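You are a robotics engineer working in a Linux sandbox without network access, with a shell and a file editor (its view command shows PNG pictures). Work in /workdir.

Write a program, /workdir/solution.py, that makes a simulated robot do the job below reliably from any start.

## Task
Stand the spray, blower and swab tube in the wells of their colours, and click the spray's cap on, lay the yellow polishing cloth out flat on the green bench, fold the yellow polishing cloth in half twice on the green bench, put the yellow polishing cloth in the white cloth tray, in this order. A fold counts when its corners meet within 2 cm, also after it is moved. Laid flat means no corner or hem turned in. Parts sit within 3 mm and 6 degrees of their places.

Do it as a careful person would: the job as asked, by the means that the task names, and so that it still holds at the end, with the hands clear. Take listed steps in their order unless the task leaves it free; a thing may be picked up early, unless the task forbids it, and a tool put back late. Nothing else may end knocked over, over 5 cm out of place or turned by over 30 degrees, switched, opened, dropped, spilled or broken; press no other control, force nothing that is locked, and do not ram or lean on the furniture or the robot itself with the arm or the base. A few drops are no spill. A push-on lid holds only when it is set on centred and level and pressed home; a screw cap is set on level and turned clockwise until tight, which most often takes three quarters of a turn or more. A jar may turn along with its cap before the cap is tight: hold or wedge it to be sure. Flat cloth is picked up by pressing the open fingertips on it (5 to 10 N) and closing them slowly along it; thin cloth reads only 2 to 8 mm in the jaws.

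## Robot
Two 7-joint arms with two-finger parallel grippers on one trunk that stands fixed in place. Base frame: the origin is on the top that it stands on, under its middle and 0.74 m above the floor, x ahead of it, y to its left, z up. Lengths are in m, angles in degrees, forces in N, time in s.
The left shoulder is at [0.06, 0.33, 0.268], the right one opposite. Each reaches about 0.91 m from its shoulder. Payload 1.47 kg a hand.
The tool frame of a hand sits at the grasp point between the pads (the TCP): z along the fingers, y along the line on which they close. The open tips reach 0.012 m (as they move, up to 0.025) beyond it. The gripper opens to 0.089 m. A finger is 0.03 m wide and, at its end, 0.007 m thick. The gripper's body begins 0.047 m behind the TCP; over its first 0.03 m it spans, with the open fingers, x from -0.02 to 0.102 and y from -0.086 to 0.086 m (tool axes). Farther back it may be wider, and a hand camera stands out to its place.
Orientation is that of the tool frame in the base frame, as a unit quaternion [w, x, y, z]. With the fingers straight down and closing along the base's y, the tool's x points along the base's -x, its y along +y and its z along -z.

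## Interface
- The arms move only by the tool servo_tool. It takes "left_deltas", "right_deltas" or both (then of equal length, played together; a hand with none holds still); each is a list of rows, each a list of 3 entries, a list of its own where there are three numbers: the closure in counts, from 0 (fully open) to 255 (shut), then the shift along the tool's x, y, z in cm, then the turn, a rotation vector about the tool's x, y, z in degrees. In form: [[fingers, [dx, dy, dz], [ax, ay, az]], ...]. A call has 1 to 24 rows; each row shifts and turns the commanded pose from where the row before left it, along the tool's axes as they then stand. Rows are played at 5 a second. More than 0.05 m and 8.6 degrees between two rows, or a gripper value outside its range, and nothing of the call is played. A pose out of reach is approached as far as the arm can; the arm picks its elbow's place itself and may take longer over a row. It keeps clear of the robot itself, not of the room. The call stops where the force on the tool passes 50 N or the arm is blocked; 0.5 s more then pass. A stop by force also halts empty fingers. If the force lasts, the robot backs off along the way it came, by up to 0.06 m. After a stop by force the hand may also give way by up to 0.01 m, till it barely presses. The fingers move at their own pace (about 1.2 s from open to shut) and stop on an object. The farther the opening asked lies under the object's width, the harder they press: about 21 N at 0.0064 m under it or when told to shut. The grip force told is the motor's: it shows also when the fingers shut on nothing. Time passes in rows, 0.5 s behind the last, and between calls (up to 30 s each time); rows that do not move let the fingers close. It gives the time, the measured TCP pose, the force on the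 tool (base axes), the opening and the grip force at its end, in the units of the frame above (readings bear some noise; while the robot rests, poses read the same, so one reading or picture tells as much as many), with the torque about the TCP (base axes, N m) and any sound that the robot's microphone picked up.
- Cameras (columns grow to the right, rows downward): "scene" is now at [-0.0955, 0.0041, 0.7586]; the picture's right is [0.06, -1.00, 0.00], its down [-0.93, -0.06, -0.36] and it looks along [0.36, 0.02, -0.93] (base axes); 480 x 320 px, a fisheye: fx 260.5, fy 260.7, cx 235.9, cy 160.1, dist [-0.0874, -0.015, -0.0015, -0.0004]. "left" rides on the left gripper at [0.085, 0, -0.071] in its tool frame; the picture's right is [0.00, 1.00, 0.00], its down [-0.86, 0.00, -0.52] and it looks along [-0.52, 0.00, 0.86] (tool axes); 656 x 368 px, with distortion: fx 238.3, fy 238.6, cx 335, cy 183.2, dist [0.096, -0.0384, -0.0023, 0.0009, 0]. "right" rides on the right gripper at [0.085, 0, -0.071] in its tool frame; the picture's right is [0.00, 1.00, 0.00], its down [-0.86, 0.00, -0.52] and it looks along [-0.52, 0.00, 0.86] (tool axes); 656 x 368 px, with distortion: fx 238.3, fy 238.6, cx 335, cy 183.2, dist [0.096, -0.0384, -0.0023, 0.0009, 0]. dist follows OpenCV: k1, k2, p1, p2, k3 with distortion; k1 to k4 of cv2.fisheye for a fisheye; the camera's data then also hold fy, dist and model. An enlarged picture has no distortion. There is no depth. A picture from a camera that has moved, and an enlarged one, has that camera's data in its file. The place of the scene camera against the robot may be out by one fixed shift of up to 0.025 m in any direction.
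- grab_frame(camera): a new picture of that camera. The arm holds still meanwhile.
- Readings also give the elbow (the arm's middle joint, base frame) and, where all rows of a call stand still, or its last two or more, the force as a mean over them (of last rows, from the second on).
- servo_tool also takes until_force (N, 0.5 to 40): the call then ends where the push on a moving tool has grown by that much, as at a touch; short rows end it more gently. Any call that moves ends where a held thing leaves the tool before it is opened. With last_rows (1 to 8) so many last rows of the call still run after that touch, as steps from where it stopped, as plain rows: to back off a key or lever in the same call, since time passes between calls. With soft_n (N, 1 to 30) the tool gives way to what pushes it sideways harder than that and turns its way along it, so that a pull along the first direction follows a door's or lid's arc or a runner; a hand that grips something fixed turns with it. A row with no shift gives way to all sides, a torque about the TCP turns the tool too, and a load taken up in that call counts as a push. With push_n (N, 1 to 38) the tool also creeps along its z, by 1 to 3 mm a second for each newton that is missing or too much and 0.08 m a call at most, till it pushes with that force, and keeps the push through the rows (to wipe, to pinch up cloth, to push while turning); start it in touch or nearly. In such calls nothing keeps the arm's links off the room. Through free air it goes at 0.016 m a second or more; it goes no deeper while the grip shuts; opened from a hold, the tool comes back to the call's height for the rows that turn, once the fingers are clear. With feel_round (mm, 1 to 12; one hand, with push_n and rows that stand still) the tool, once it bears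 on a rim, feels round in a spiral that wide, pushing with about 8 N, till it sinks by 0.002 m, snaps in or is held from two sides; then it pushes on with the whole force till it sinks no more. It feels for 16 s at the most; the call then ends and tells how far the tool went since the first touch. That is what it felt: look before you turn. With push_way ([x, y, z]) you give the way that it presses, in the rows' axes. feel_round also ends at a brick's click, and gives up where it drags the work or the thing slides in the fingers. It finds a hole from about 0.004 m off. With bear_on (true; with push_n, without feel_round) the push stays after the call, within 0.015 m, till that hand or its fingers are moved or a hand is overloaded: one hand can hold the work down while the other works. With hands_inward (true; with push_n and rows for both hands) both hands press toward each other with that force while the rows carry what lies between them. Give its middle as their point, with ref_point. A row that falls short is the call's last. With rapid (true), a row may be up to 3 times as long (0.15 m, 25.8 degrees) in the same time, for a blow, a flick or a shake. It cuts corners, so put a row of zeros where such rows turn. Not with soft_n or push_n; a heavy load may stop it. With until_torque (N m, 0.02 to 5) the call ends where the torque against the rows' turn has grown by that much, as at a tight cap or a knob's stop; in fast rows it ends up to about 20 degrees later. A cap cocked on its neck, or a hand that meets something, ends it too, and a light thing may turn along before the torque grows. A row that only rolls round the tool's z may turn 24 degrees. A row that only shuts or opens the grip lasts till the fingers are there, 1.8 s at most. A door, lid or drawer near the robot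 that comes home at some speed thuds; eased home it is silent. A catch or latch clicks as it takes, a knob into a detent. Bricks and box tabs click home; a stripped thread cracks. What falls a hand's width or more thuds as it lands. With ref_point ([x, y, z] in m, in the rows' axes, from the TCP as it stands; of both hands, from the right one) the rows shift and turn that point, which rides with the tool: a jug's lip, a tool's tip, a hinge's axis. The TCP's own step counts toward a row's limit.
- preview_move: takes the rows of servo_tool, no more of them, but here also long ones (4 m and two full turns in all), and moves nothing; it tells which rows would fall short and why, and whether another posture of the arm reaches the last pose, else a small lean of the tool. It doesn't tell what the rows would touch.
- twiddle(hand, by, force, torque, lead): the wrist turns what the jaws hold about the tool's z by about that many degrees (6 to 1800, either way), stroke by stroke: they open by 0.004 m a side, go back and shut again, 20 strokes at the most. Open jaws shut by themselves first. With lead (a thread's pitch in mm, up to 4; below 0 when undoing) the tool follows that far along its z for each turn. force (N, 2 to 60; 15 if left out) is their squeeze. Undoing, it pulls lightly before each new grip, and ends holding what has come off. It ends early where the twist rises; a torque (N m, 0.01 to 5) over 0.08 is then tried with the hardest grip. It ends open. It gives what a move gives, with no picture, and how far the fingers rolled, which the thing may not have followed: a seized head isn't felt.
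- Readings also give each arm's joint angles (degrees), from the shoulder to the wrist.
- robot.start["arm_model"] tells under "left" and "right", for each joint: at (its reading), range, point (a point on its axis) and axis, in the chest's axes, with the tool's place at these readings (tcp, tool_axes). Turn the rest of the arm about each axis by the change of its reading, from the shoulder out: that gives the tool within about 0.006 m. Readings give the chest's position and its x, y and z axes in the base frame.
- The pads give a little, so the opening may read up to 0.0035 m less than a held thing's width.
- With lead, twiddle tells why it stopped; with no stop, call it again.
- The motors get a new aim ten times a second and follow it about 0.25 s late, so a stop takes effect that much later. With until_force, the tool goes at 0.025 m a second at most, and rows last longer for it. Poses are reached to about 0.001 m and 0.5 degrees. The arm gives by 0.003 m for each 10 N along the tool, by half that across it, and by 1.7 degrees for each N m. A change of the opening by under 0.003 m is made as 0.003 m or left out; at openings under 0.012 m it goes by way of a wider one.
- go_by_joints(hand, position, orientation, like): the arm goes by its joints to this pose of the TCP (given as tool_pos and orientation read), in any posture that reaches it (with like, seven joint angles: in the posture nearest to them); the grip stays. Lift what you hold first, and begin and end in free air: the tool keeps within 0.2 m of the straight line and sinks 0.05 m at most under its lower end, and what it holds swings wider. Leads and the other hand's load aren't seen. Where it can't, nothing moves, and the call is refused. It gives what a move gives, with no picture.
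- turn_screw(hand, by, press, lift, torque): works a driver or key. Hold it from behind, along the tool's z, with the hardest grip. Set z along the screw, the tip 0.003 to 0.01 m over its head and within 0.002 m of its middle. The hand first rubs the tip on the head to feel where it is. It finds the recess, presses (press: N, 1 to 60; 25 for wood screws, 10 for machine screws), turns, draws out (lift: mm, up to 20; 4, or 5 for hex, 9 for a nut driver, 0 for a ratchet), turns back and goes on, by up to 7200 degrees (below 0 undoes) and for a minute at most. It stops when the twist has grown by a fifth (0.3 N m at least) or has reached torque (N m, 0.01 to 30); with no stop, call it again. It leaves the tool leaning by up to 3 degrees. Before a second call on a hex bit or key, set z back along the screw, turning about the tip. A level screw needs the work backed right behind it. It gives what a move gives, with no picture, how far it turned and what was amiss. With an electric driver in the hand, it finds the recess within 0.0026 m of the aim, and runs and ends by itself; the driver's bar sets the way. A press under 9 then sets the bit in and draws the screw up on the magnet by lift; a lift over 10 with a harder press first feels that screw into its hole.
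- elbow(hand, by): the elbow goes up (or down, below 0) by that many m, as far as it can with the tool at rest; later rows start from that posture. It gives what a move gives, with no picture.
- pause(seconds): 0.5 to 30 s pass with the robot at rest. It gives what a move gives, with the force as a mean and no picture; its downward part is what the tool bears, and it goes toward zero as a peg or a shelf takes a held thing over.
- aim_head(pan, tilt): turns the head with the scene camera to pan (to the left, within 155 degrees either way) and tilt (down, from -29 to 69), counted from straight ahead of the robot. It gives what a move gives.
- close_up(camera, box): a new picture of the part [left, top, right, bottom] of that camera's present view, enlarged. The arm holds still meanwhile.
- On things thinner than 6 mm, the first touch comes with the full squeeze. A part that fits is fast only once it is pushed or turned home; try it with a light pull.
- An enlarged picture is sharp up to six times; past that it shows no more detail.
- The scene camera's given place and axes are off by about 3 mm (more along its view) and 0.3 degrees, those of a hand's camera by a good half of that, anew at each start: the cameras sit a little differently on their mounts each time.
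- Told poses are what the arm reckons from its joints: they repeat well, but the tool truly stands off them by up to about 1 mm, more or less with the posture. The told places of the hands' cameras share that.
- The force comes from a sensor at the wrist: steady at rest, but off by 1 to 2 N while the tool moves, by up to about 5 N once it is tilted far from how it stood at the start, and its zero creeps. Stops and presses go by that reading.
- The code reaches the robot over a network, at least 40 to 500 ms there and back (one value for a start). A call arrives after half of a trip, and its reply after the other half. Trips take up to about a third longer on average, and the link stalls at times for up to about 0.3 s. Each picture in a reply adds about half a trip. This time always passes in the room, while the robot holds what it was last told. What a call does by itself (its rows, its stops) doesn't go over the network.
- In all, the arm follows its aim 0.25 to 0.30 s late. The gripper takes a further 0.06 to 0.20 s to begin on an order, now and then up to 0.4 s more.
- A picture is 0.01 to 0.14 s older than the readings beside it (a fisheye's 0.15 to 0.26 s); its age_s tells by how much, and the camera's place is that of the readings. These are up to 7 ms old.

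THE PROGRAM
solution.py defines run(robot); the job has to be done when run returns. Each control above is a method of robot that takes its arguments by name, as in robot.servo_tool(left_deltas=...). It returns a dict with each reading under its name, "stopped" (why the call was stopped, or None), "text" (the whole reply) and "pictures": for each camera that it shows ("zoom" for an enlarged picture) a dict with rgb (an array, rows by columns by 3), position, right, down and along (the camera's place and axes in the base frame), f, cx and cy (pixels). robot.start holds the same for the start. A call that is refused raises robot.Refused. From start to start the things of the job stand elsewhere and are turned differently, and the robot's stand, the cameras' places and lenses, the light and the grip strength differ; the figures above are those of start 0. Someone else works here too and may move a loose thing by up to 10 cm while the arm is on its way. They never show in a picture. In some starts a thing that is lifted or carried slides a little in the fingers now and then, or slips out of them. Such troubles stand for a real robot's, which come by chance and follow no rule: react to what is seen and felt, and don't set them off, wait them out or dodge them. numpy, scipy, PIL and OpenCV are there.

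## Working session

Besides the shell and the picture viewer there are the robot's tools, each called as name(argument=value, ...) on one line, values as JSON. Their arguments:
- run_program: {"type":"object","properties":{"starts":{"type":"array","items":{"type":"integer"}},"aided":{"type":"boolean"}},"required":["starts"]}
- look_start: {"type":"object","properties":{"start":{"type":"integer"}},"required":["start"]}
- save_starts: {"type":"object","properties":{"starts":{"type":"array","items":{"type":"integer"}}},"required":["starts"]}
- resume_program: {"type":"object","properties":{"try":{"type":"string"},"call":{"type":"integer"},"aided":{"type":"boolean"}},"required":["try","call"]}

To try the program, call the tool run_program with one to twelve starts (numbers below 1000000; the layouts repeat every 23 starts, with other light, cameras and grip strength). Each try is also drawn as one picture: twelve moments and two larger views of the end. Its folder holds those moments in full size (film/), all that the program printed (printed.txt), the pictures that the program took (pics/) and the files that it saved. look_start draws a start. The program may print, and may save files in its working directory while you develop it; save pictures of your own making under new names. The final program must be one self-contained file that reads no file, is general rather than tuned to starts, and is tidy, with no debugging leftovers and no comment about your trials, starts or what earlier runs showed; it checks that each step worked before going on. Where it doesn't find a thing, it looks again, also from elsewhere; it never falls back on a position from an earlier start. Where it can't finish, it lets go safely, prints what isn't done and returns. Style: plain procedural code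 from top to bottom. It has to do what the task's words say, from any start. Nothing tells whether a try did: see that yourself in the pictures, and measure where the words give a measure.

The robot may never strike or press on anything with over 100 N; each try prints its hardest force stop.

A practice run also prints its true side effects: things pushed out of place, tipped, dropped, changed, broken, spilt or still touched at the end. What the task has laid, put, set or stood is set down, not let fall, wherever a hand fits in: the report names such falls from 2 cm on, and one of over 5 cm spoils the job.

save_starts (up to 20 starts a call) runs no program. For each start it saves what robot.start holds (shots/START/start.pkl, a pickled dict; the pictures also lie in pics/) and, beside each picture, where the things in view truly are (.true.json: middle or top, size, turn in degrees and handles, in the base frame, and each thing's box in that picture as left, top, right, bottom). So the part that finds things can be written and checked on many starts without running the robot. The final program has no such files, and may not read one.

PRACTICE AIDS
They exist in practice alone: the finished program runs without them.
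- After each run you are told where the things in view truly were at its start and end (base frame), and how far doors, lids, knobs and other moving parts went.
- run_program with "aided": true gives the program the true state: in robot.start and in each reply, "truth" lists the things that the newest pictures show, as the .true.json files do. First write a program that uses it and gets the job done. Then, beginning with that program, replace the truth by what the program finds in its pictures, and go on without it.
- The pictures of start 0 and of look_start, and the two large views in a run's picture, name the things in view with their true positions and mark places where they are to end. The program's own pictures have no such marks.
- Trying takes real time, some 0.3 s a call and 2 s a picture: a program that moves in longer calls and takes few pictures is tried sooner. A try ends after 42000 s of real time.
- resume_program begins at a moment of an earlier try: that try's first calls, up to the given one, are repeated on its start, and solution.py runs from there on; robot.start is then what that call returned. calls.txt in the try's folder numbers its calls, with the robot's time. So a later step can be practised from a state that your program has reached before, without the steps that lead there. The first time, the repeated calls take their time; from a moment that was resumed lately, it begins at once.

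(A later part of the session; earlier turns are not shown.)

View /tmp/m.png

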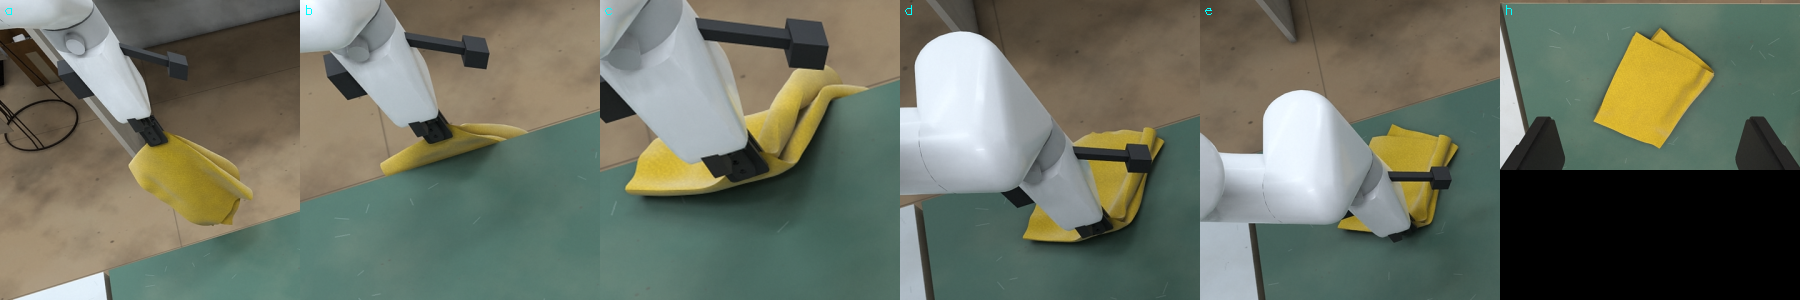

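```bash
cd /workdir; wc -l src/* dev/*.py; cat dev/build.sh; cat src/a_core.py
```

```text
   246 src/a_core.py
   171 src/b_vision.py
   229 src/c_bench.py
   318 src/d_items.py
   411 src/e_cloth.py
    87 dev/base.py
    68 dev/clothlog.py
    43 dev/devlib.py
    27 dev/e1.py
    18 dev/e10.py
    14 dev/e11.py
    19 dev/e12.py
    29 dev/e13.py
     5 dev/e14.py
    27 dev/e15.py
     6 dev/e16.py
    10 dev/e17.py
    15 dev/e18.py
    18 dev/e19.py
    18 dev/e2.py
    16 dev/e20.py
    24 dev/e3.py
    22 dev/e4.py
    18 dev/e5.py
    22 dev/e6.py
    16 dev/e7.py
    23 dev/e8.py
    16 dev/e9.py
    22 dev/heaptest.py
    69 dev/kin.py
     1 dev/model.py
    12 dev/mont.py
    28 dev/off.py
    17 dev/ov.py
    48 dev/plantest.py
    11 dev/t_kin.py
    12 dev/v1.py
    10 dev/views.py
    28 dev/vis.py
  2194 total
cd /workdir; cat src/[a-y]_*.py dev/devlib.py "$@" > solution.py; python3 -m py_compile solution.py
"""Racks a spray, a blower and a swab tube, caps the spray, then spreads, folds and stows a cloth.

Lengths are in m and angles in degrees. A pose is a pair (position, rotation matrix) in the base frame.
"""
import itertools

import cv2
import numpy as np
from scipy import ndimage, optimize
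from scipy.spatial.transform import Rotation

HANDS = ("left", "right")
SIDE = {"left": 1, "right": -1}
UP = np.array([0.0, 0.0, 1.0])
OPEN = 0.0888
FINGER_REACH = 0.0245  # from the TCP to the tips of nearly shut fingers
WALL_X = -0.19
TRAVEL_Z = 0.23        # at this height a hand passes over everything on the bench

state = {}             # the robot, its last readings and what is known of the bench


class Trouble(Exception):
    """A step did not work."""


# ---------------------------------------------------------------- geometry

def vec(*values):
    return np.array(values, float)


def norm(v):
    return np.sqrt(np.square(v).sum(-1))


def unit(v):
    return v / max((v @ v) ** 0.5, 1e-9)


def cross(a, b):
    return vec(a[1] * b[2] - a[2] * b[1], a[2] * b[0] - a[0] * b[2], a[0] * b[1] - a[1] * b[0])


def at_height(point, z):
    return vec(point[0], point[1], z)


def heading(yaw):
    return vec(np.cos(np.radians(yaw)), np.sin(np.radians(yaw)), 0)


def yaw_of(v):
    return np.degrees(np.arctan2(v[1], v[0]))


def wrap(angle):
    return (angle + 180) % 360 - 180


def turn(axis, angle):
    return cv2.Rodrigues(np.radians(angle) * np.asarray(axis, float))[0]


def angle_about(axis, a, b):
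    return np.degrees(np.arctan2(cross(a, b) @ axis, a @ b))


def downward(yaw, tilt=0):
    """Fingers down, the camera on the side of yaw; tilt leans the fingers toward that side."""
    return turn(UP, yaw) @ np.diag([1.0, -1.0, -1.0]) @ turn([0, 1, 0], tilt)


def shifted(pose, shift):
    return pose[0] + shift, pose[1]


def between(a, b, share):
    spin = Rotation.from_matrix(a[1].T @ b[1]).as_rotvec()
    return a[0] + (b[0] - a[0]) * share, a[1] @ cv2.Rodrigues(spin * share)[0]


def turn_between(a, b):
    return np.degrees(np.arccos(np.clip((np.trace(a[1].T @ b[1]) - 1) / 2, -1, 1)))


# ---------------------------------------------------------------- reach and clearance

def shoulder(hand):
    return vec(0.06, 0.33 * SIDE[hand], 0.268)


def posture(hand, pose):
    """Joint angles, elbow and wrist of an easy elbow-up posture for a pose, or None if there is none."""
    upper, fore = 0.2977, 0.3512
    along = pose[1][:, 2]
    knuckle = pose[0] - 0.247 * along - shoulder(hand)
    offset = unit(cross(along, cross(UP, knuckle)))
    for _ in range(12):
        wrist = knuckle - 0.076 * offset
        out, span = unit(at_height(wrist, 0)), min(max(norm(wrist), 0.1), 0.645)
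        lean = np.arctan2(wrist @ out, wrist[2]) - np.arccos((upper**2 + span**2 - fore**2) / (2 * upper * span))
        elbow = upper * (out * np.sin(lean) + UP * np.cos(lean))
        slope = np.arctan2((wrist - elbow) @ out, (wrist - elbow)[2]) + np.radians(12.75)
        forearm = out * np.sin(slope) + UP * np.cos(slope)
        wanted = unit(forearm - (forearm @ along) * along)
        wanted *= np.sign(wanted @ cross(along, cross(UP, out)))
        miss, offset = norm(wanted - offset), unit(offset + 1.5 * wanted)
        if miss < 0.01:
            break
    hinge, mirror, j2 = cross(offset, along), -SIDE[hand], np.degrees(lean) - 10.16
    joints = vec(mirror * yaw_of(out), j2, 0, (np.degrees(slope) - j2) % 360,
                 mirror * angle_about(forearm, cross(UP, out), hinge), angle_about(hinge, forearm, along),
                 mirror * angle_about(along, offset, pose[1][:, 0]))
    easy = (miss < 0.05 and span < 0.635 and abs(joints[0]) < 125 and joints[3] < 177 and abs(joints[4]) < 75
            and -85 < joints[5] < 165 and abs(joints[6]) < 166 and shoulder(hand)[0] + elbow[0] > WALL_X + 0.135)
    return (joints, shoulder(hand) + elbow, shoulder(hand) + wrist) if easy else None


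def hand_spheres(pose, width):
    """Spheres (x, y, z, radius) that cover a hand with this opening."""
    tip = FINGER_REACH - 0.012 * (width / OPEN) ** 3
    spheres = [(0.091, 0, -0.083, 0.023), (0.055, 0, -0.11, 0.012), (-0.045, 0, -0.1, 0.025),
               (0, 0, -0.072, 0.026), (0, 0, -0.17, 0.042), (0, 0, -0.225, 0.048)]
    for s in (-1, 1):
        spheres += [(0, s * 0.027, -0.072, 0.026), (0, s * 0.017, -0.115, 0.037),
                    (0, s * (0.042 + 0.34 * width), -0.056, 0.016), (0, s * (width / 2 + 0.008), -0.025, 0.015)]
        spheres += [(x, s * (width / 2 + 0.005), z, 0.007) for x in (-0.009, 0.009) for z in (tip - 0.006, 0)]
    spheres = np.array(spheres)
    return np.c_[pose[0] + spheres[:, :3] @ pose[1].T, spheres[:, 3]]


def gap_to_posts(spheres, posts):
    """The least gap between spheres and upright cylinders (x, y, radius, top)."""
    posts = np.array(posts, float).reshape(-1, 4)
    aside = norm(spheres[:, None, :2] - posts[:, :2]) - posts[:, 2]
    above = spheres[:, None, 2] - posts[:, 3]
    gaps = np.hypot(np.maximum(aside, 0), np.maximum(above, 0)) - spheres[:, None, 3]
    return gaps.min(initial=1.0)


def robot_posts():
    return [(0, 0, 0.05, 1.0)] + [(*shoulder(hand)[:2], 0.065, 0.36) for hand in HANDS]


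def backed_off(pose, distance):
    return shifted(pose, -distance * pose[1][:, 2])


def raised(pose, z):
    return at_height(pose[0], max(z, pose[0][2])), pose[1]


def unfolded(hand, pose, radius=0.3):
    """A pose shifted outward till the wrist is this far from the shoulder, lest the elbow swing back to the wall."""
    wrist = at_height(backed_off(pose, 0.247)[0] - shoulder(hand), 0)
    return shifted(pose, max(radius - norm(wrist), 0) * unit(wrist))


def approach(hand, pose):
    """The poses from travel height down to a pose."""
    return [unfolded(hand, raised(backed_off(pose, 0.1), TRAVEL_Z)), shifted(backed_off(pose, 0.045), 0.03 * UP),
            backed_off(pose, 0.025), pose]


# ---------------------------------------------------------------- moving

def command(name, **arguments):
    robot = state["robot"]
    try:
        reply = getattr(robot, name)(**arguments)
    except robot.Refused as refusal:
        raise Trouble(f"{name} was refused: {refusal}")
    if "left_tool_pos" in reply:
        take_readings(reply)
    state["heard"] += str(reply.get("heard") or "")
    return reply


def take_readings(reply):
    state["readings"] = reply
    for hand in HANDS:
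        w, x, y, z = reading(hand, "orientation")
        state["pose"][hand] = vec(*reading(hand, "tool_pos")), Rotation.from_quat([x, y, z, w]).as_matrix()


def reading(hand, name):
    return state["readings"][f"{hand}_{name}"]


def pose_of(hand):
    return state["pose"][hand]


def play(paths, **options):
    """Sends the hands through lists of poses, one row each. Returns why they stopped early, or None."""
    rows = {}
    for hand, path in paths.items():
        closure = int(round(255 * (1 - state["opening"][hand] / OPEN)))
        rows[hand] = [[closure, (100 * a[1].T @ (b[0] - a[0])).tolist(),
                       Rotation.from_matrix(a[1].T @ b[1]).as_rotvec(degrees=True).tolist()]
                      for a, b in zip([pose_of(hand)] + path, path)]
    for first in range(0, len(path), 24):
        part = {f"{hand}_deltas": rows[hand][first:first + 24] for hand in rows}
        stopped = command("servo_tool", **part, **options)["stopped"]
        if stopped:
            return stopped
    return None


def glide(*waypoints, step=0.04, **options):
    """Moves straight through waypoints ({hand: pose}). Returns why it stopped early, or None."""
    last = {hand: pose_of(hand) for hand in waypoints[0]}
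    paths = {hand: [] for hand in last}
    for goal in waypoints:
        count = 1 + int(max(max(norm(goal[hand][0] - last[hand][0]) / step,
                                turn_between(last[hand], goal[hand]) / 8) for hand in goal))
        for hand in goal:
            paths[hand] += [between(last[hand], goal[hand], (k + 1) / count) for k in range(count)]
        last = goal
    return play(paths, **options)


def move(*waypoints, step=0.04):
    """Moves straight through waypoints and makes sure that the hands arrived."""
    stopped = glide(*waypoints, step=step)
    if stopped or any(norm(pose_of(hand)[0] - pose[0]) > 0.012 for hand, pose in waypoints[-1].items()):
        raise Trouble(f"a move fell short ({stopped or 'out of reach'})")


def set_opening(hands, width, **options):
    for hand in hands:
        state["opening"][hand] = width
    return play({hand: [pose_of(hand)] for hand in hands}, **options)


def swing(hand, pose):
    """Takes an empty hand by its joints through free air, into an easy posture."""
    x, y, z, w = Rotation.from_matrix(pose[1]).as_quat().tolist()
    easy = posture(hand, pose)
    if easy is None:
        raise Trouble("a pose is out of easy reach")
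    stopped = command("go_by_joints", hand=hand, position=pose[0].tolist(), orientation=[w, x, y, z],
                      like=easy[0].tolist())["stopped"]
    if stopped:
        raise Trouble(f"a move fell short ({stopped})")
```

```bash
cd /workdir; cat src/e_cloth.py
```

```text
# ---------------------------------------------------------------- seeing the cloth

CLOTH = (0.29, 0.37)   # its short and its long side
CELL = 0.002           # the spacing of the points of its outline


def free_area():
    """The limits (near, far, right, left) of the bench's clear part, beside the tray and the rack."""
    top = cv2.morphologyEx(np.uint8(state["bench"]), cv2.MORPH_OPEN, np.ones((7, 7)))
    grid = bench_grid(0.005)
    beside = max(tray_parts(*state["tray"])[0][1][:, 1].max(), *(well[1] + 0.035 for well in state["wells"].values()))
    return 0.13, grid[top.sum(1) > 20, 0, 0].max(), beside, grid[0, top.sum(0) > 20, 1].max()


def cloth_outline(picture, z=0.003):
    """Evenly spaced points around the cloth, counterclockwise, or None."""
    grid = bench_grid(CELL)
    _, far, _, left = free_area()
    yellow = sample(picture["colour"]["yellow"], project(picture, grid + z * UP)) > 0.35
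    yellow &= (grid[..., 0] < far + 0.01) & (grid[..., 1] < left + 0.01) & (grid[..., 1] > state["tray"][1] - 0.2)
    borders, _ = cv2.findContours(cv2.morphologyEx(np.uint8(yellow), cv2.MORPH_OPEN, np.ones((3, 3))),
                                  cv2.RETR_EXTERNAL, cv2.CHAIN_APPROX_NONE)
    border = max(borders, key=cv2.contourArea, default=None)
    if border is None or cv2.contourArea(border) * CELL**2 < 0.006:
        return None
    points = ndimage.gaussian_filter1d(grid[border[:, 0, 1], border[:, 0, 0]], 1, axis=0, mode="wrap")
    points = points if area_of(points) > 0 else points[::-1]
    way = np.cumsum(norm(points - np.roll(points, 1, 0)))
    return np.transpose([np.interp(np.arange(0, way[-1], CELL), way, values, period=way[-1]) for values in points.T])


def area_of(points):
    return np.cross(points, np.roll(points, -1, 0))[:, 2].sum() / 2


def look_at_cloth():
    """The cloth's outline as seen from above."""
    for hand, point, yaw, tilt in (("left", (0.48, 0.16, 0.42), 0, 5), ("right", (0.40, -0.12, 0.40), 60, 15),
                                   ("left", (0.42, 0.10, 0.30), -30, -15)):
        points = cloth_outline(look_from(hand, (vec(*point), downward(yaw, tilt))))
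        if points is not None:
            return points
    raise Trouble("the cloth was not found")


def line_through(points):
    """The middle and the direction of a run of points, and how far they stray from that line."""
    middle = points.mean(0)
    way = np.linalg.svd(points - middle, full_matrices=False)[2][0]
    return middle, way * np.sign(way @ (points[-1] - points[0])), np.std((points - middle) @ cross(UP, way))


def find_tips(points):
    """The jutting spots of an outline, each with the ways of its two edges and how much it is like a true corner."""
    ahead, behind = np.roll(points, -8, 0) - points, points - np.roll(points, 8, 0)
    bend = np.degrees(np.arctan2(np.cross(behind, ahead)[:, 2], (behind * ahead).sum(1)))
    tips = []
    for index in np.flatnonzero((bend > 35) & (bend == ndimage.maximum_filter1d(bend, 19, mode="wrap"))):
        (_, onward, stray_a), (_, back, stray_b) = (
            line_through(points.take(index + way * np.arange(3, 19), 0, mode="wrap")) for way in (1, -1))
        angle = angle_about(UP, onward, back) % 360
        worth = (ramp(-abs(angle - 88), -50, -12) * (0.4 + 0.6 * ramp(bend[index], 45, 75))
                 * (0.5 + 0.5 * ramp(-max(stray_a, stray_b), -0.002, -0.0006)))
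        tips.append(dict(index=index, point=points[index], onward=onward, back=back, angle=angle, worth=worth))
    return tips


def fit_rectangle(points):
    """The corners of the four-sided figure whose sides follow the outline best, counterclockwise."""
    corners = np.c_[cv2.boxPoints(cv2.minAreaRect(np.float32(points[:, :2]))), np.zeros(4)]
    corners = corners if area_of(corners) > 0 else corners[::-1]
    sides = []
    for a, b in zip(corners, np.roll(corners, -1, 0)):
        along, inward = (points - a) @ (b - a) / norm(b - a) ** 2, (points - a) @ cross(UP, unit(b - a))
        run = points[(np.abs(along - 0.5) < 0.42) & (inward < 0.045)]
        if len(run) < 10:
            return corners
        sides.append(line_through(run[np.argsort(run @ (b - a))]))
    return np.array([a + u * cross(b - a, v)[2] / cross(u, v)[2]
                     for (a, u, _), (b, v, _) in zip(sides[-1:] + sides, sides)])


def shape_of(points):
    """The corners of the outline's rectangle, its sides' lengths, and how far the outline strays from it."""
    corners = fit_rectangle(points)
    polygon = np.float32(corners[:, :2])
    stray = max(abs(cv2.pointPolygonTest(polygon, point[:2].tolist(), True)) for point in points)
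    missing = max(norm(points - corner).min() for corner in corners)
    return corners, norm(np.roll(corners, -1, 0) - corners), max(stray, missing)


def is_flat(points):
    _, sides, stray = shape_of(points)
    log('flat?', sides, stray, area_of(points) / np.prod(CLOTH))
    return stray < 0.014 and np.all(np.sort(sides) > np.repeat(CLOTH, 2) - 0.018)


# ---------------------------------------------------------------- holding the cloth

PINCH = 0.04           # the opening with which flat cloth is pinched


def leaning(hand, tips, yaw):
    """The pose with the fingertips at a point, the fingers as nearly straight down as the arm's reach allows."""
    out = at_height(tips - shoulder(hand), 0)
    reach = np.clip(norm(out), 0.235 + 0.42 * tips[2], 0.07 + np.sqrt(0.615**2 - tips[2] ** 2))
    lean = np.degrees(np.arcsin(np.clip((reach - norm(out)) / 0.247, -0.9, 0.9)))
    axes = turn(cross(UP, unit(out)), lean) @ downward(yaw)
    return tips - FINGER_REACH * axes[:, 2], axes


def arm_spheres(hand, pose):
    _, elbow, wrist = posture(hand, pose)
    links = np.vstack([np.linspace(shoulder(hand), elbow, 4), np.linspace(elbow, wrist, 6)])
    return np.vstack([hand_spheres(pose, PINCH), np.c_[links, np.full(len(links), 0.055)]])


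def is_clear(waypoints):
    """Whether the hands can go through waypoints in easy postures, clear of each other and of the bench's things."""
    posts = bench_posts()
    if any(clearance(hand, [point[hand] for point in waypoints], PINCH, posts) < 0.004 for hand in waypoints[0]):
        return False
    for point in waypoints if len(waypoints[0]) == 2 else []:
        a, b = (arm_spheres(hand, point[hand]) for hand in HANDS)
        if (norm(a[:, None, :3] - b[:, :3]) - a[:, None, 3] - b[:, 3]).min() < 0.012:
            return False
    return True


def poses_at(grips, middle, yaw, half):
    """The poses of hands that hold the cloth on a line; grips tells each hand's end of it and its own turn from it."""
    return {hand: leaning(hand, middle + end * half * heading(yaw), yaw + own) for hand, (end, own) in grips.items()}


def through(grips, stations):
    """Waypoints through stations (middle, yaw, half), close enough together to follow their curve."""
    waypoints = []
    for a, b in zip(stations, stations[1:]):
        swept = wrap(b[1] - a[1])
        count = 1 + int(max(norm(b[0] - a[0]) / 0.07, abs(swept) / 15))
        waypoints += [poses_at(grips, a[0] + share * (b[0] - a[0]), a[1] + share * swept, a[2] + share * (b[2] - a[2]))
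                      for share in np.arange(count) / count]
    return waypoints + [poses_at(grips, *stations[-1])]


def laying(grips, half, way, drop, middle):
    """The waypoints that draw hanging cloth along the yaw way till it lies around middle, or None.

    Its lower edge is first swept flat over the bench, lest it roll under."""
    near, _, right, _ = free_area()
    hang = drop - 0.022
    for run_up in (0.1, 0.07, 0.04, 0.01, -0.02):
        profile = ((hang + run_up + 0.04, hang + 0.022), (hang + run_up + 0.02, hang + 0.005),
                   (hang + 0.2 * run_up - 0.03, hang - 0.04), (0.045, 0.035), (0, 0.008))
        points = [middle + (drop / 2 - behind) * heading(way) + z * UP for behind, z in profile]
        waypoints = through(grips, [(point, way + 90, half) for point in points])
        if points[0][0] > near + 0.02 and points[0][1] > right + half and is_clear(waypoints):
            return waypoints
    return None


def plan_hold(spots, way, hung, lay, halves=()):
    """How hands can pinch their spots, hang the cloth at the point hung and lay it down along the yaw way, or None.

    A spot is (point, way of the held edge, end of that edge); lay(grips, half, way) plans the laying."""
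    (first, edge, _), (last, _, _) = (pick(spots.values(), key=lambda spot: spot[2]) for pick in (min, max))
    middle, yaw, half = (first + last) / 2, yaw_of(last - first if len(spots) == 2 else edge), norm(last - first) / 2
    for turns in itertools.product((0, 180), repeat=len(spots)):
        grips = {hand: (spots[hand][2], own) for hand, own in zip(spots, turns)}
        poses = {hand: (point + (FINGER_REACH + 0.0015) * UP, downward(yaw_of(edge) + grips[hand][1]))
                 for hand, (point, edge, _) in spots.items()}
        lift = through(grips, [(at_height(middle, 0.3 * hung[2]), yaw, half),
                               (at_height(middle, min(hung[2], 0.24)), yaw, half), (hung, way + 90, half)])
        if is_clear([poses] + lift) and all(lay(grips, max(half, wide), way) for wide in halves or [half]):
            return dict(poses=poses, grips=grips, lift=lift, hung=hung, half=half, way=way, lay=lay)
    return None


def press_fingers(hand, width, force, shift=np.zeros(3)):
    """Presses the fingertips down, and then brings them to an opening while the hand shifts."""
    before, after = (int(round(255 * (1 - opening / OPEN))) for opening in (state["opening"][hand], width))
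    steps = 8 if shift.any() else 1
    rows = [[before, [0, 0, 0], [0, 0, 0]]] * 3 + [
        [int(before + (after - before) * (k + 1) / steps), (100 * shift @ pose_of(hand)[1] / steps).tolist(), [0, 0, 0]]
        for k in range(steps)]
    state["opening"][hand] = width
    command("servo_tool", **{f"{hand}_deltas": rows}, push_n=force)


def pinch(poses, layers):
    """Presses the open fingertips on the cloth and shuts them. Returns whether each hand has all its layers.

    Layers move together only under a light press."""
    poses = {hand: shifted(pose, 0.0012 * layers * UP) for hand, pose in poses.items()}
    for hand in poses:
        state["opening"][hand] = PINCH + 0.004 * (layers - 1)
    move({hand: shifted(pose, 0.045 * UP) for hand, pose in poses.items()}, step=0.03)
    glide({hand: shifted(pose, 0.012 * UP) for hand, pose in poses.items()}, poses, step=0.008)
    for hand, pose in poses.items():
        press_fingers(hand, 0, 7 if layers == 1 else 4)
        log('pinched', hand, reading(hand, "width"), pose_of(hand)[0][2])
        if not has_cloth([hand], layers):
            glide({hand: shifted(pose, 0.01 * UP)}, step=0.01)
            set_opening([hand], PINCH + 0.004 * layers + 0.002)
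            glide({hand: pose}, step=0.005)
            press_fingers(hand, 0, 7 if layers == 1 else 3)
            log('pinched again', hand, reading(hand, "width"))
    return has_cloth(poses)


def has_cloth(hands, layers=1):
    return all(reading(hand, "width") > {1: 0.0007, 2: 0.0034, 4: 0.006}[layers] for hand in hands)


def let_go(hands, way):
    """Opens the fingers a little and draws them up off the cloth."""
    for hand in hands:
        state["opening"][hand] = min(reading(hand, "width") + 0.018, PINCH)
    play({hand: [pose_of(hand)] for hand in hands})
    glide({hand: shifted(pose_of(hand), 0.01 * way + 0.035 * UP) for hand in hands}, step=0.01)
    glide({hand: leaning(hand, at_height(pose_of(hand)[0], TRAVEL_Z - 0.02), yaw_of(pose_of(hand)[1][:, 0]))
           for hand in hands})


def hover_over(poses):
    """Brings the hands to travel height over these poses."""
    for count, hand in enumerate(sorted(poses)):
        above = leaning(hand, at_height(poses[hand][0], TRAVEL_Z - 0.02), yaw_of(poses[hand][1][:, 0]))
        (swing if count else send_alone)(hand, above)


def draw(waypoints, step=0.025):
    """Carries the cloth through waypoints. Returns whether the hands got through and still have it."""
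    return not glide(*waypoints, step=step) and has_cloth(waypoints[0])


def set_down(hands):
    """Lowers whatever the hands still hold to the bench, and lets go."""
    near, far, right, left = free_area()
    for hand in hands:
        if has_cloth([hand]) and pose_of(hand)[0][2] > 0.05:
            tips = np.clip(pose_of(hand)[0], (near + 0.17, right + 0.1, 0.02), (far - 0.08, left - 0.1, 0.02))
            glide({hand: leaning(hand, tips, yaw_of(pose_of(hand)[1][:, 0]))}, step=0.03)
    let_go(hands, np.zeros(3))


def stretch(grips, middle, yaw, half):
    """Draws the hands apart till the cloth between them is taut. Returns half their distance then."""
    glide(*(poses_at(grips, middle, yaw, wider) for wider in np.arange(half, 0.24, 0.02)), step=0.01, until_force=2.5)
    tips = [pose_of(hand)[0] + FINGER_REACH * pose_of(hand)[1][:, 2] for hand in HANDS]
    log('stretched', norm(tips[0] - tips[1]), [reading(hand, "width") for hand in grips])
    return norm(tips[0] - tips[1]) / 2 - 0.004


def hang_and_lay(plan, layers=1, taut=False):
    """Carries out a plan to take the cloth up and lay it down. Returns where the hands let it go, if that worked."""
    grips, way, half = plan["grips"], plan["way"], plan["half"]
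    hover_over(plan["poses"])
    if pinch(plan["poses"], layers) and draw(plan["lift"]):
        waypoints = plan["lay"](grips, stretch(grips, plan["hung"], way + 90, half) if taut and half else half, way)
        if waypoints and has_cloth(grips) and draw(waypoints):
            let_go(grips, heading(way))
            return [at_height(pose[0], 0) for pose in waypoints[-1].values()]
    set_down(grips)
    return []


# ---------------------------------------------------------------- spreading the cloth

OFF_CORNER = 0.037     # a pinch leaves a crease, which must not lie across a corner


def corner_pinch(tip, end):
    """Where to pinch a tip at the first (-1) or the last (1) end of a hem, and that hem's counterclockwise way."""
    hem = tip["onward"] if end < 0 else -tip["back"]
    return tip["point"] - end * OFF_CORNER * hem + 0.013 * cross(UP, hem), hem, end


def rank_pairs(points, released):
    """Pairs of tips in counterclockwise order, with first those most likely to be the two ends of one hem."""
    ranked = []
    for a, b in itertools.permutations(find_tips(points), 2):
        chord = b["point"] - a["point"]
        run = points.take(range(a["index"], b["index"] + len(points) * (b["index"] < a["index"])), 0, mode="wrap")
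        if norm(chord) > 0.23 and len(run) < 0.56 * len(points):
            straight = ramp(-np.abs((run - a["point"]) @ cross(UP, unit(chord))).max(), -0.06, -0.015)
            side = max(ramp(-abs(norm(chord) - length + 0.008), -0.05, -0.015) for length in CLOTH)
            again = sum(any(norm(tip["point"] - spot) < 0.05 for spot in released) for tip in (a, b))
            ranked.append((a["worth"] + b["worth"] + side * (0.4 + 0.6 * straight) + 2 * min(norm(chord), 0.42)
                           - (0, 0.2, 0.9)[again], a, b))
    ranked.sort(key=lambda pair: -pair[0])
    log('pairs', [(round(float(w), 2), a['point'][:2].round(2).tolist(), b['point'][:2].round(2).tolist()) for w, a, b in ranked[:4]])
    return [(a, b) for worth, a, b in ranked if worth > max(1.3, ranked[0][0] - 0.7)]


def spreading(grips, half, way):
    """The waypoints that lay the whole cloth down along the yaw way, or None."""
    _, far, right, left = free_area()
    width = 2 * (half + OFF_CORNER)
    drop = np.interp(width, (0.1, 0.3, 0.35, 0.4, 0.46), (0.42, CLOTH[1] - 0.01, CLOTH[0] - 0.01, CLOTH[0] - 0.01, 0.23))
    size = np.abs(drop * heading(way)) + np.abs(max(width, 0.3) * heading(way + 90))
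    middle = vec(far - 0.04 - size[0] / 2, min(right + 0.04 + size[1] / 2, (right + left) / 2 - 0.01), 0)
    return laying(grips, half, way, drop, middle)


def spread_plans(points, released):
    """Ways to take the cloth, the best first: by two tips, else by one, which draws it out for the next round.

    It is always laid down with the outer fingers leading, so that its hem is not left turned in."""
    _, _, right, left = free_area()
    hung = vec(0.4, (right + left) / 2 - 0.04, 0.34)
    for a, b in rank_pairs(points, released):
        options = [({"right": corner_pinch(a, -1), "left": corner_pinch(b, 1)}, 0),
                   ({"left": corner_pinch(a, -1), "right": corner_pinch(b, 1)}, 180)]
        for spots, way in options[::1 if a["point"][1] < b["point"][1] else -1]:
            yield plan_hold(spots, way, hung, spreading, [side / 2 - OFF_CORNER for side in CLOTH])
    tips = sorted(find_tips(points), key=lambda tip: -tip["worth"] - 4 * norm(tip["point"] - points.mean(0)))
    for (hand, way), tip, end in itertools.product((("left", 90), ("right", 0), ("right", -90)), tips, (-1, 1)):
        yield plan_hold({hand: corner_pinch(tip, end)}, way, hung + 0.1 * UP, spreading)


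def first_plan(plans):
    plan = next(filter(None, plans), None)
    if plan is None:
        raise Trouble("there is no room to take the cloth")
    return plan


def spread_cloth():
    """Lays the cloth out flat. Returns its outline."""
    released = []
    for _ in range(9):
        points = look_at_cloth()
        if is_flat(points):
            return points
        released = hang_and_lay(first_plan(spread_plans(points, released)), taut=True)
    raise Trouble("the cloth could not be laid out flat")


# ---------------------------------------------------------------- folding the cloth

def side_middles(corners):
    return (corners + np.roll(corners, -1, 0)) / 2


def first_fold_plans(corners):
    """Ways to lift the cloth by both ends of a middle line, so that it hangs folded, and to lay it down so."""
    _, _, right, _ = free_area()
    ends = side_middles(corners)
    for k, way in itertools.product(np.argsort(ends[:, 1] - np.roll(ends[:, 1], 2)), (0, 180)):
        crease, drop = ends[k - 2] - ends[k], norm(ends[k - 1] - ends[k - 3]) / 2
        if (norm(crease) > 2 * drop) != (state["option"] == "A"):
            continue
        along = unit(crease) * (1 if way == 0 else -1)
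        spots = {"right": (ends[k] + 0.018 * unit(crease), along, -1 if way == 0 else 1),
                 "left": (ends[k - 2] - 0.018 * unit(crease), along, 1 if way == 0 else -1)}
        middle = vec(state["tray"][0] + 0.02, right + 0.05 + norm(crease) / 2, 0)
        yield plan_hold(spots, way, at_height(middle, drop + 0.02),
                        lambda grips, half, way: laying(grips, half, way, drop, middle))


def second_fold_plans(corners, first_way):
    """Ways to lift the folded cloth by its middle with one hand, and to lay it down folded again beside the tray."""
    _, _, right, _ = free_area()
    ends = side_middles(corners)
    k = np.argmin(norm(ends - np.roll(ends, 2, 0)))
    drop = norm(ends[k - 1] - ends[k - 3]) / 2
    middle = vec(state["tray"][0], right + 0.13, 0)
    for hand, sign in itertools.product(HANDS, (1, -1)):
        edge = sign * unit(ends[k - 2] - ends[k])
        way = -90 if state["option"] == "B" else 180 * (edge @ heading(first_way) > 0)
        if edge[0] > 0 or state["option"] == "A":
            yield plan_hold({hand: (ends.mean(0), edge, 0)}, way, at_height(ends.mean(0), drop + 0.02),
                            lambda grips, half, way: laying(grips, half, way, drop, middle))


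def fold_cloth(points):
    plan = first_plan(first_fold_plans(fit_rectangle(points)))
    hang_and_lay(plan)
    points = look_at_cloth()
    corners, sides, stray = shape_of(points)
    log('fold 1', sides, stray)
    hang_and_lay(first_plan(second_fold_plans(corners, plan["way"])), 2)
    points = look_at_cloth()
    corners, sides, stray = shape_of(points)
    log('fold 2', sides, stray)
    return points


def stow_cloth(points):
    """Draws the folded cloth by its nearest long edge over the rim and into the tray."""
    x, y, yaw = state["tray"]
    way = min((yaw + 90, yaw - 90), key=lambda way: heading(way)[1])
    ends = side_middles(fit_rectangle(points))
    k = np.argmax(ends @ heading(way))
    out, length = unit(ends[k] - ends[k - 2]), norm(ends[k] - ends[k - 2])
    start, gathered = ends[k] - 0.03 * out, 0.056
    end = vec(x, y, TRAY_FLOOR) + (length / 2 - gathered) * heading(way)
    grips = {"right": (0, 0)}
    poses = {"right": (start + (FINGER_REACH + 0.0015) * UP, downward(yaw_of(out) + 90))}
    waypoints = through(grips, [(start + 0.015 * out + 0.04 * UP, yaw_of(out) + 90, 0),
                                (vec(x, y, 0.05) - 0.11 * heading(way), way + 90, 0),
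                                (at_height(end, 0.04), way + 90, 0), (end + 0.008 * UP, way + 90, 0)])
    log('stow clear', is_clear([poses] + waypoints))
    hover_over(poses)
    if pinch(poses, 4) and draw(waypoints, step=0.015):
        press_fingers("right", gathered, 3, gathered / 2 * heading(way))
        glide({"right": shifted(pose_of("right"), 0.06 * UP)}, step=0.015)
    look_at_cloth()
```

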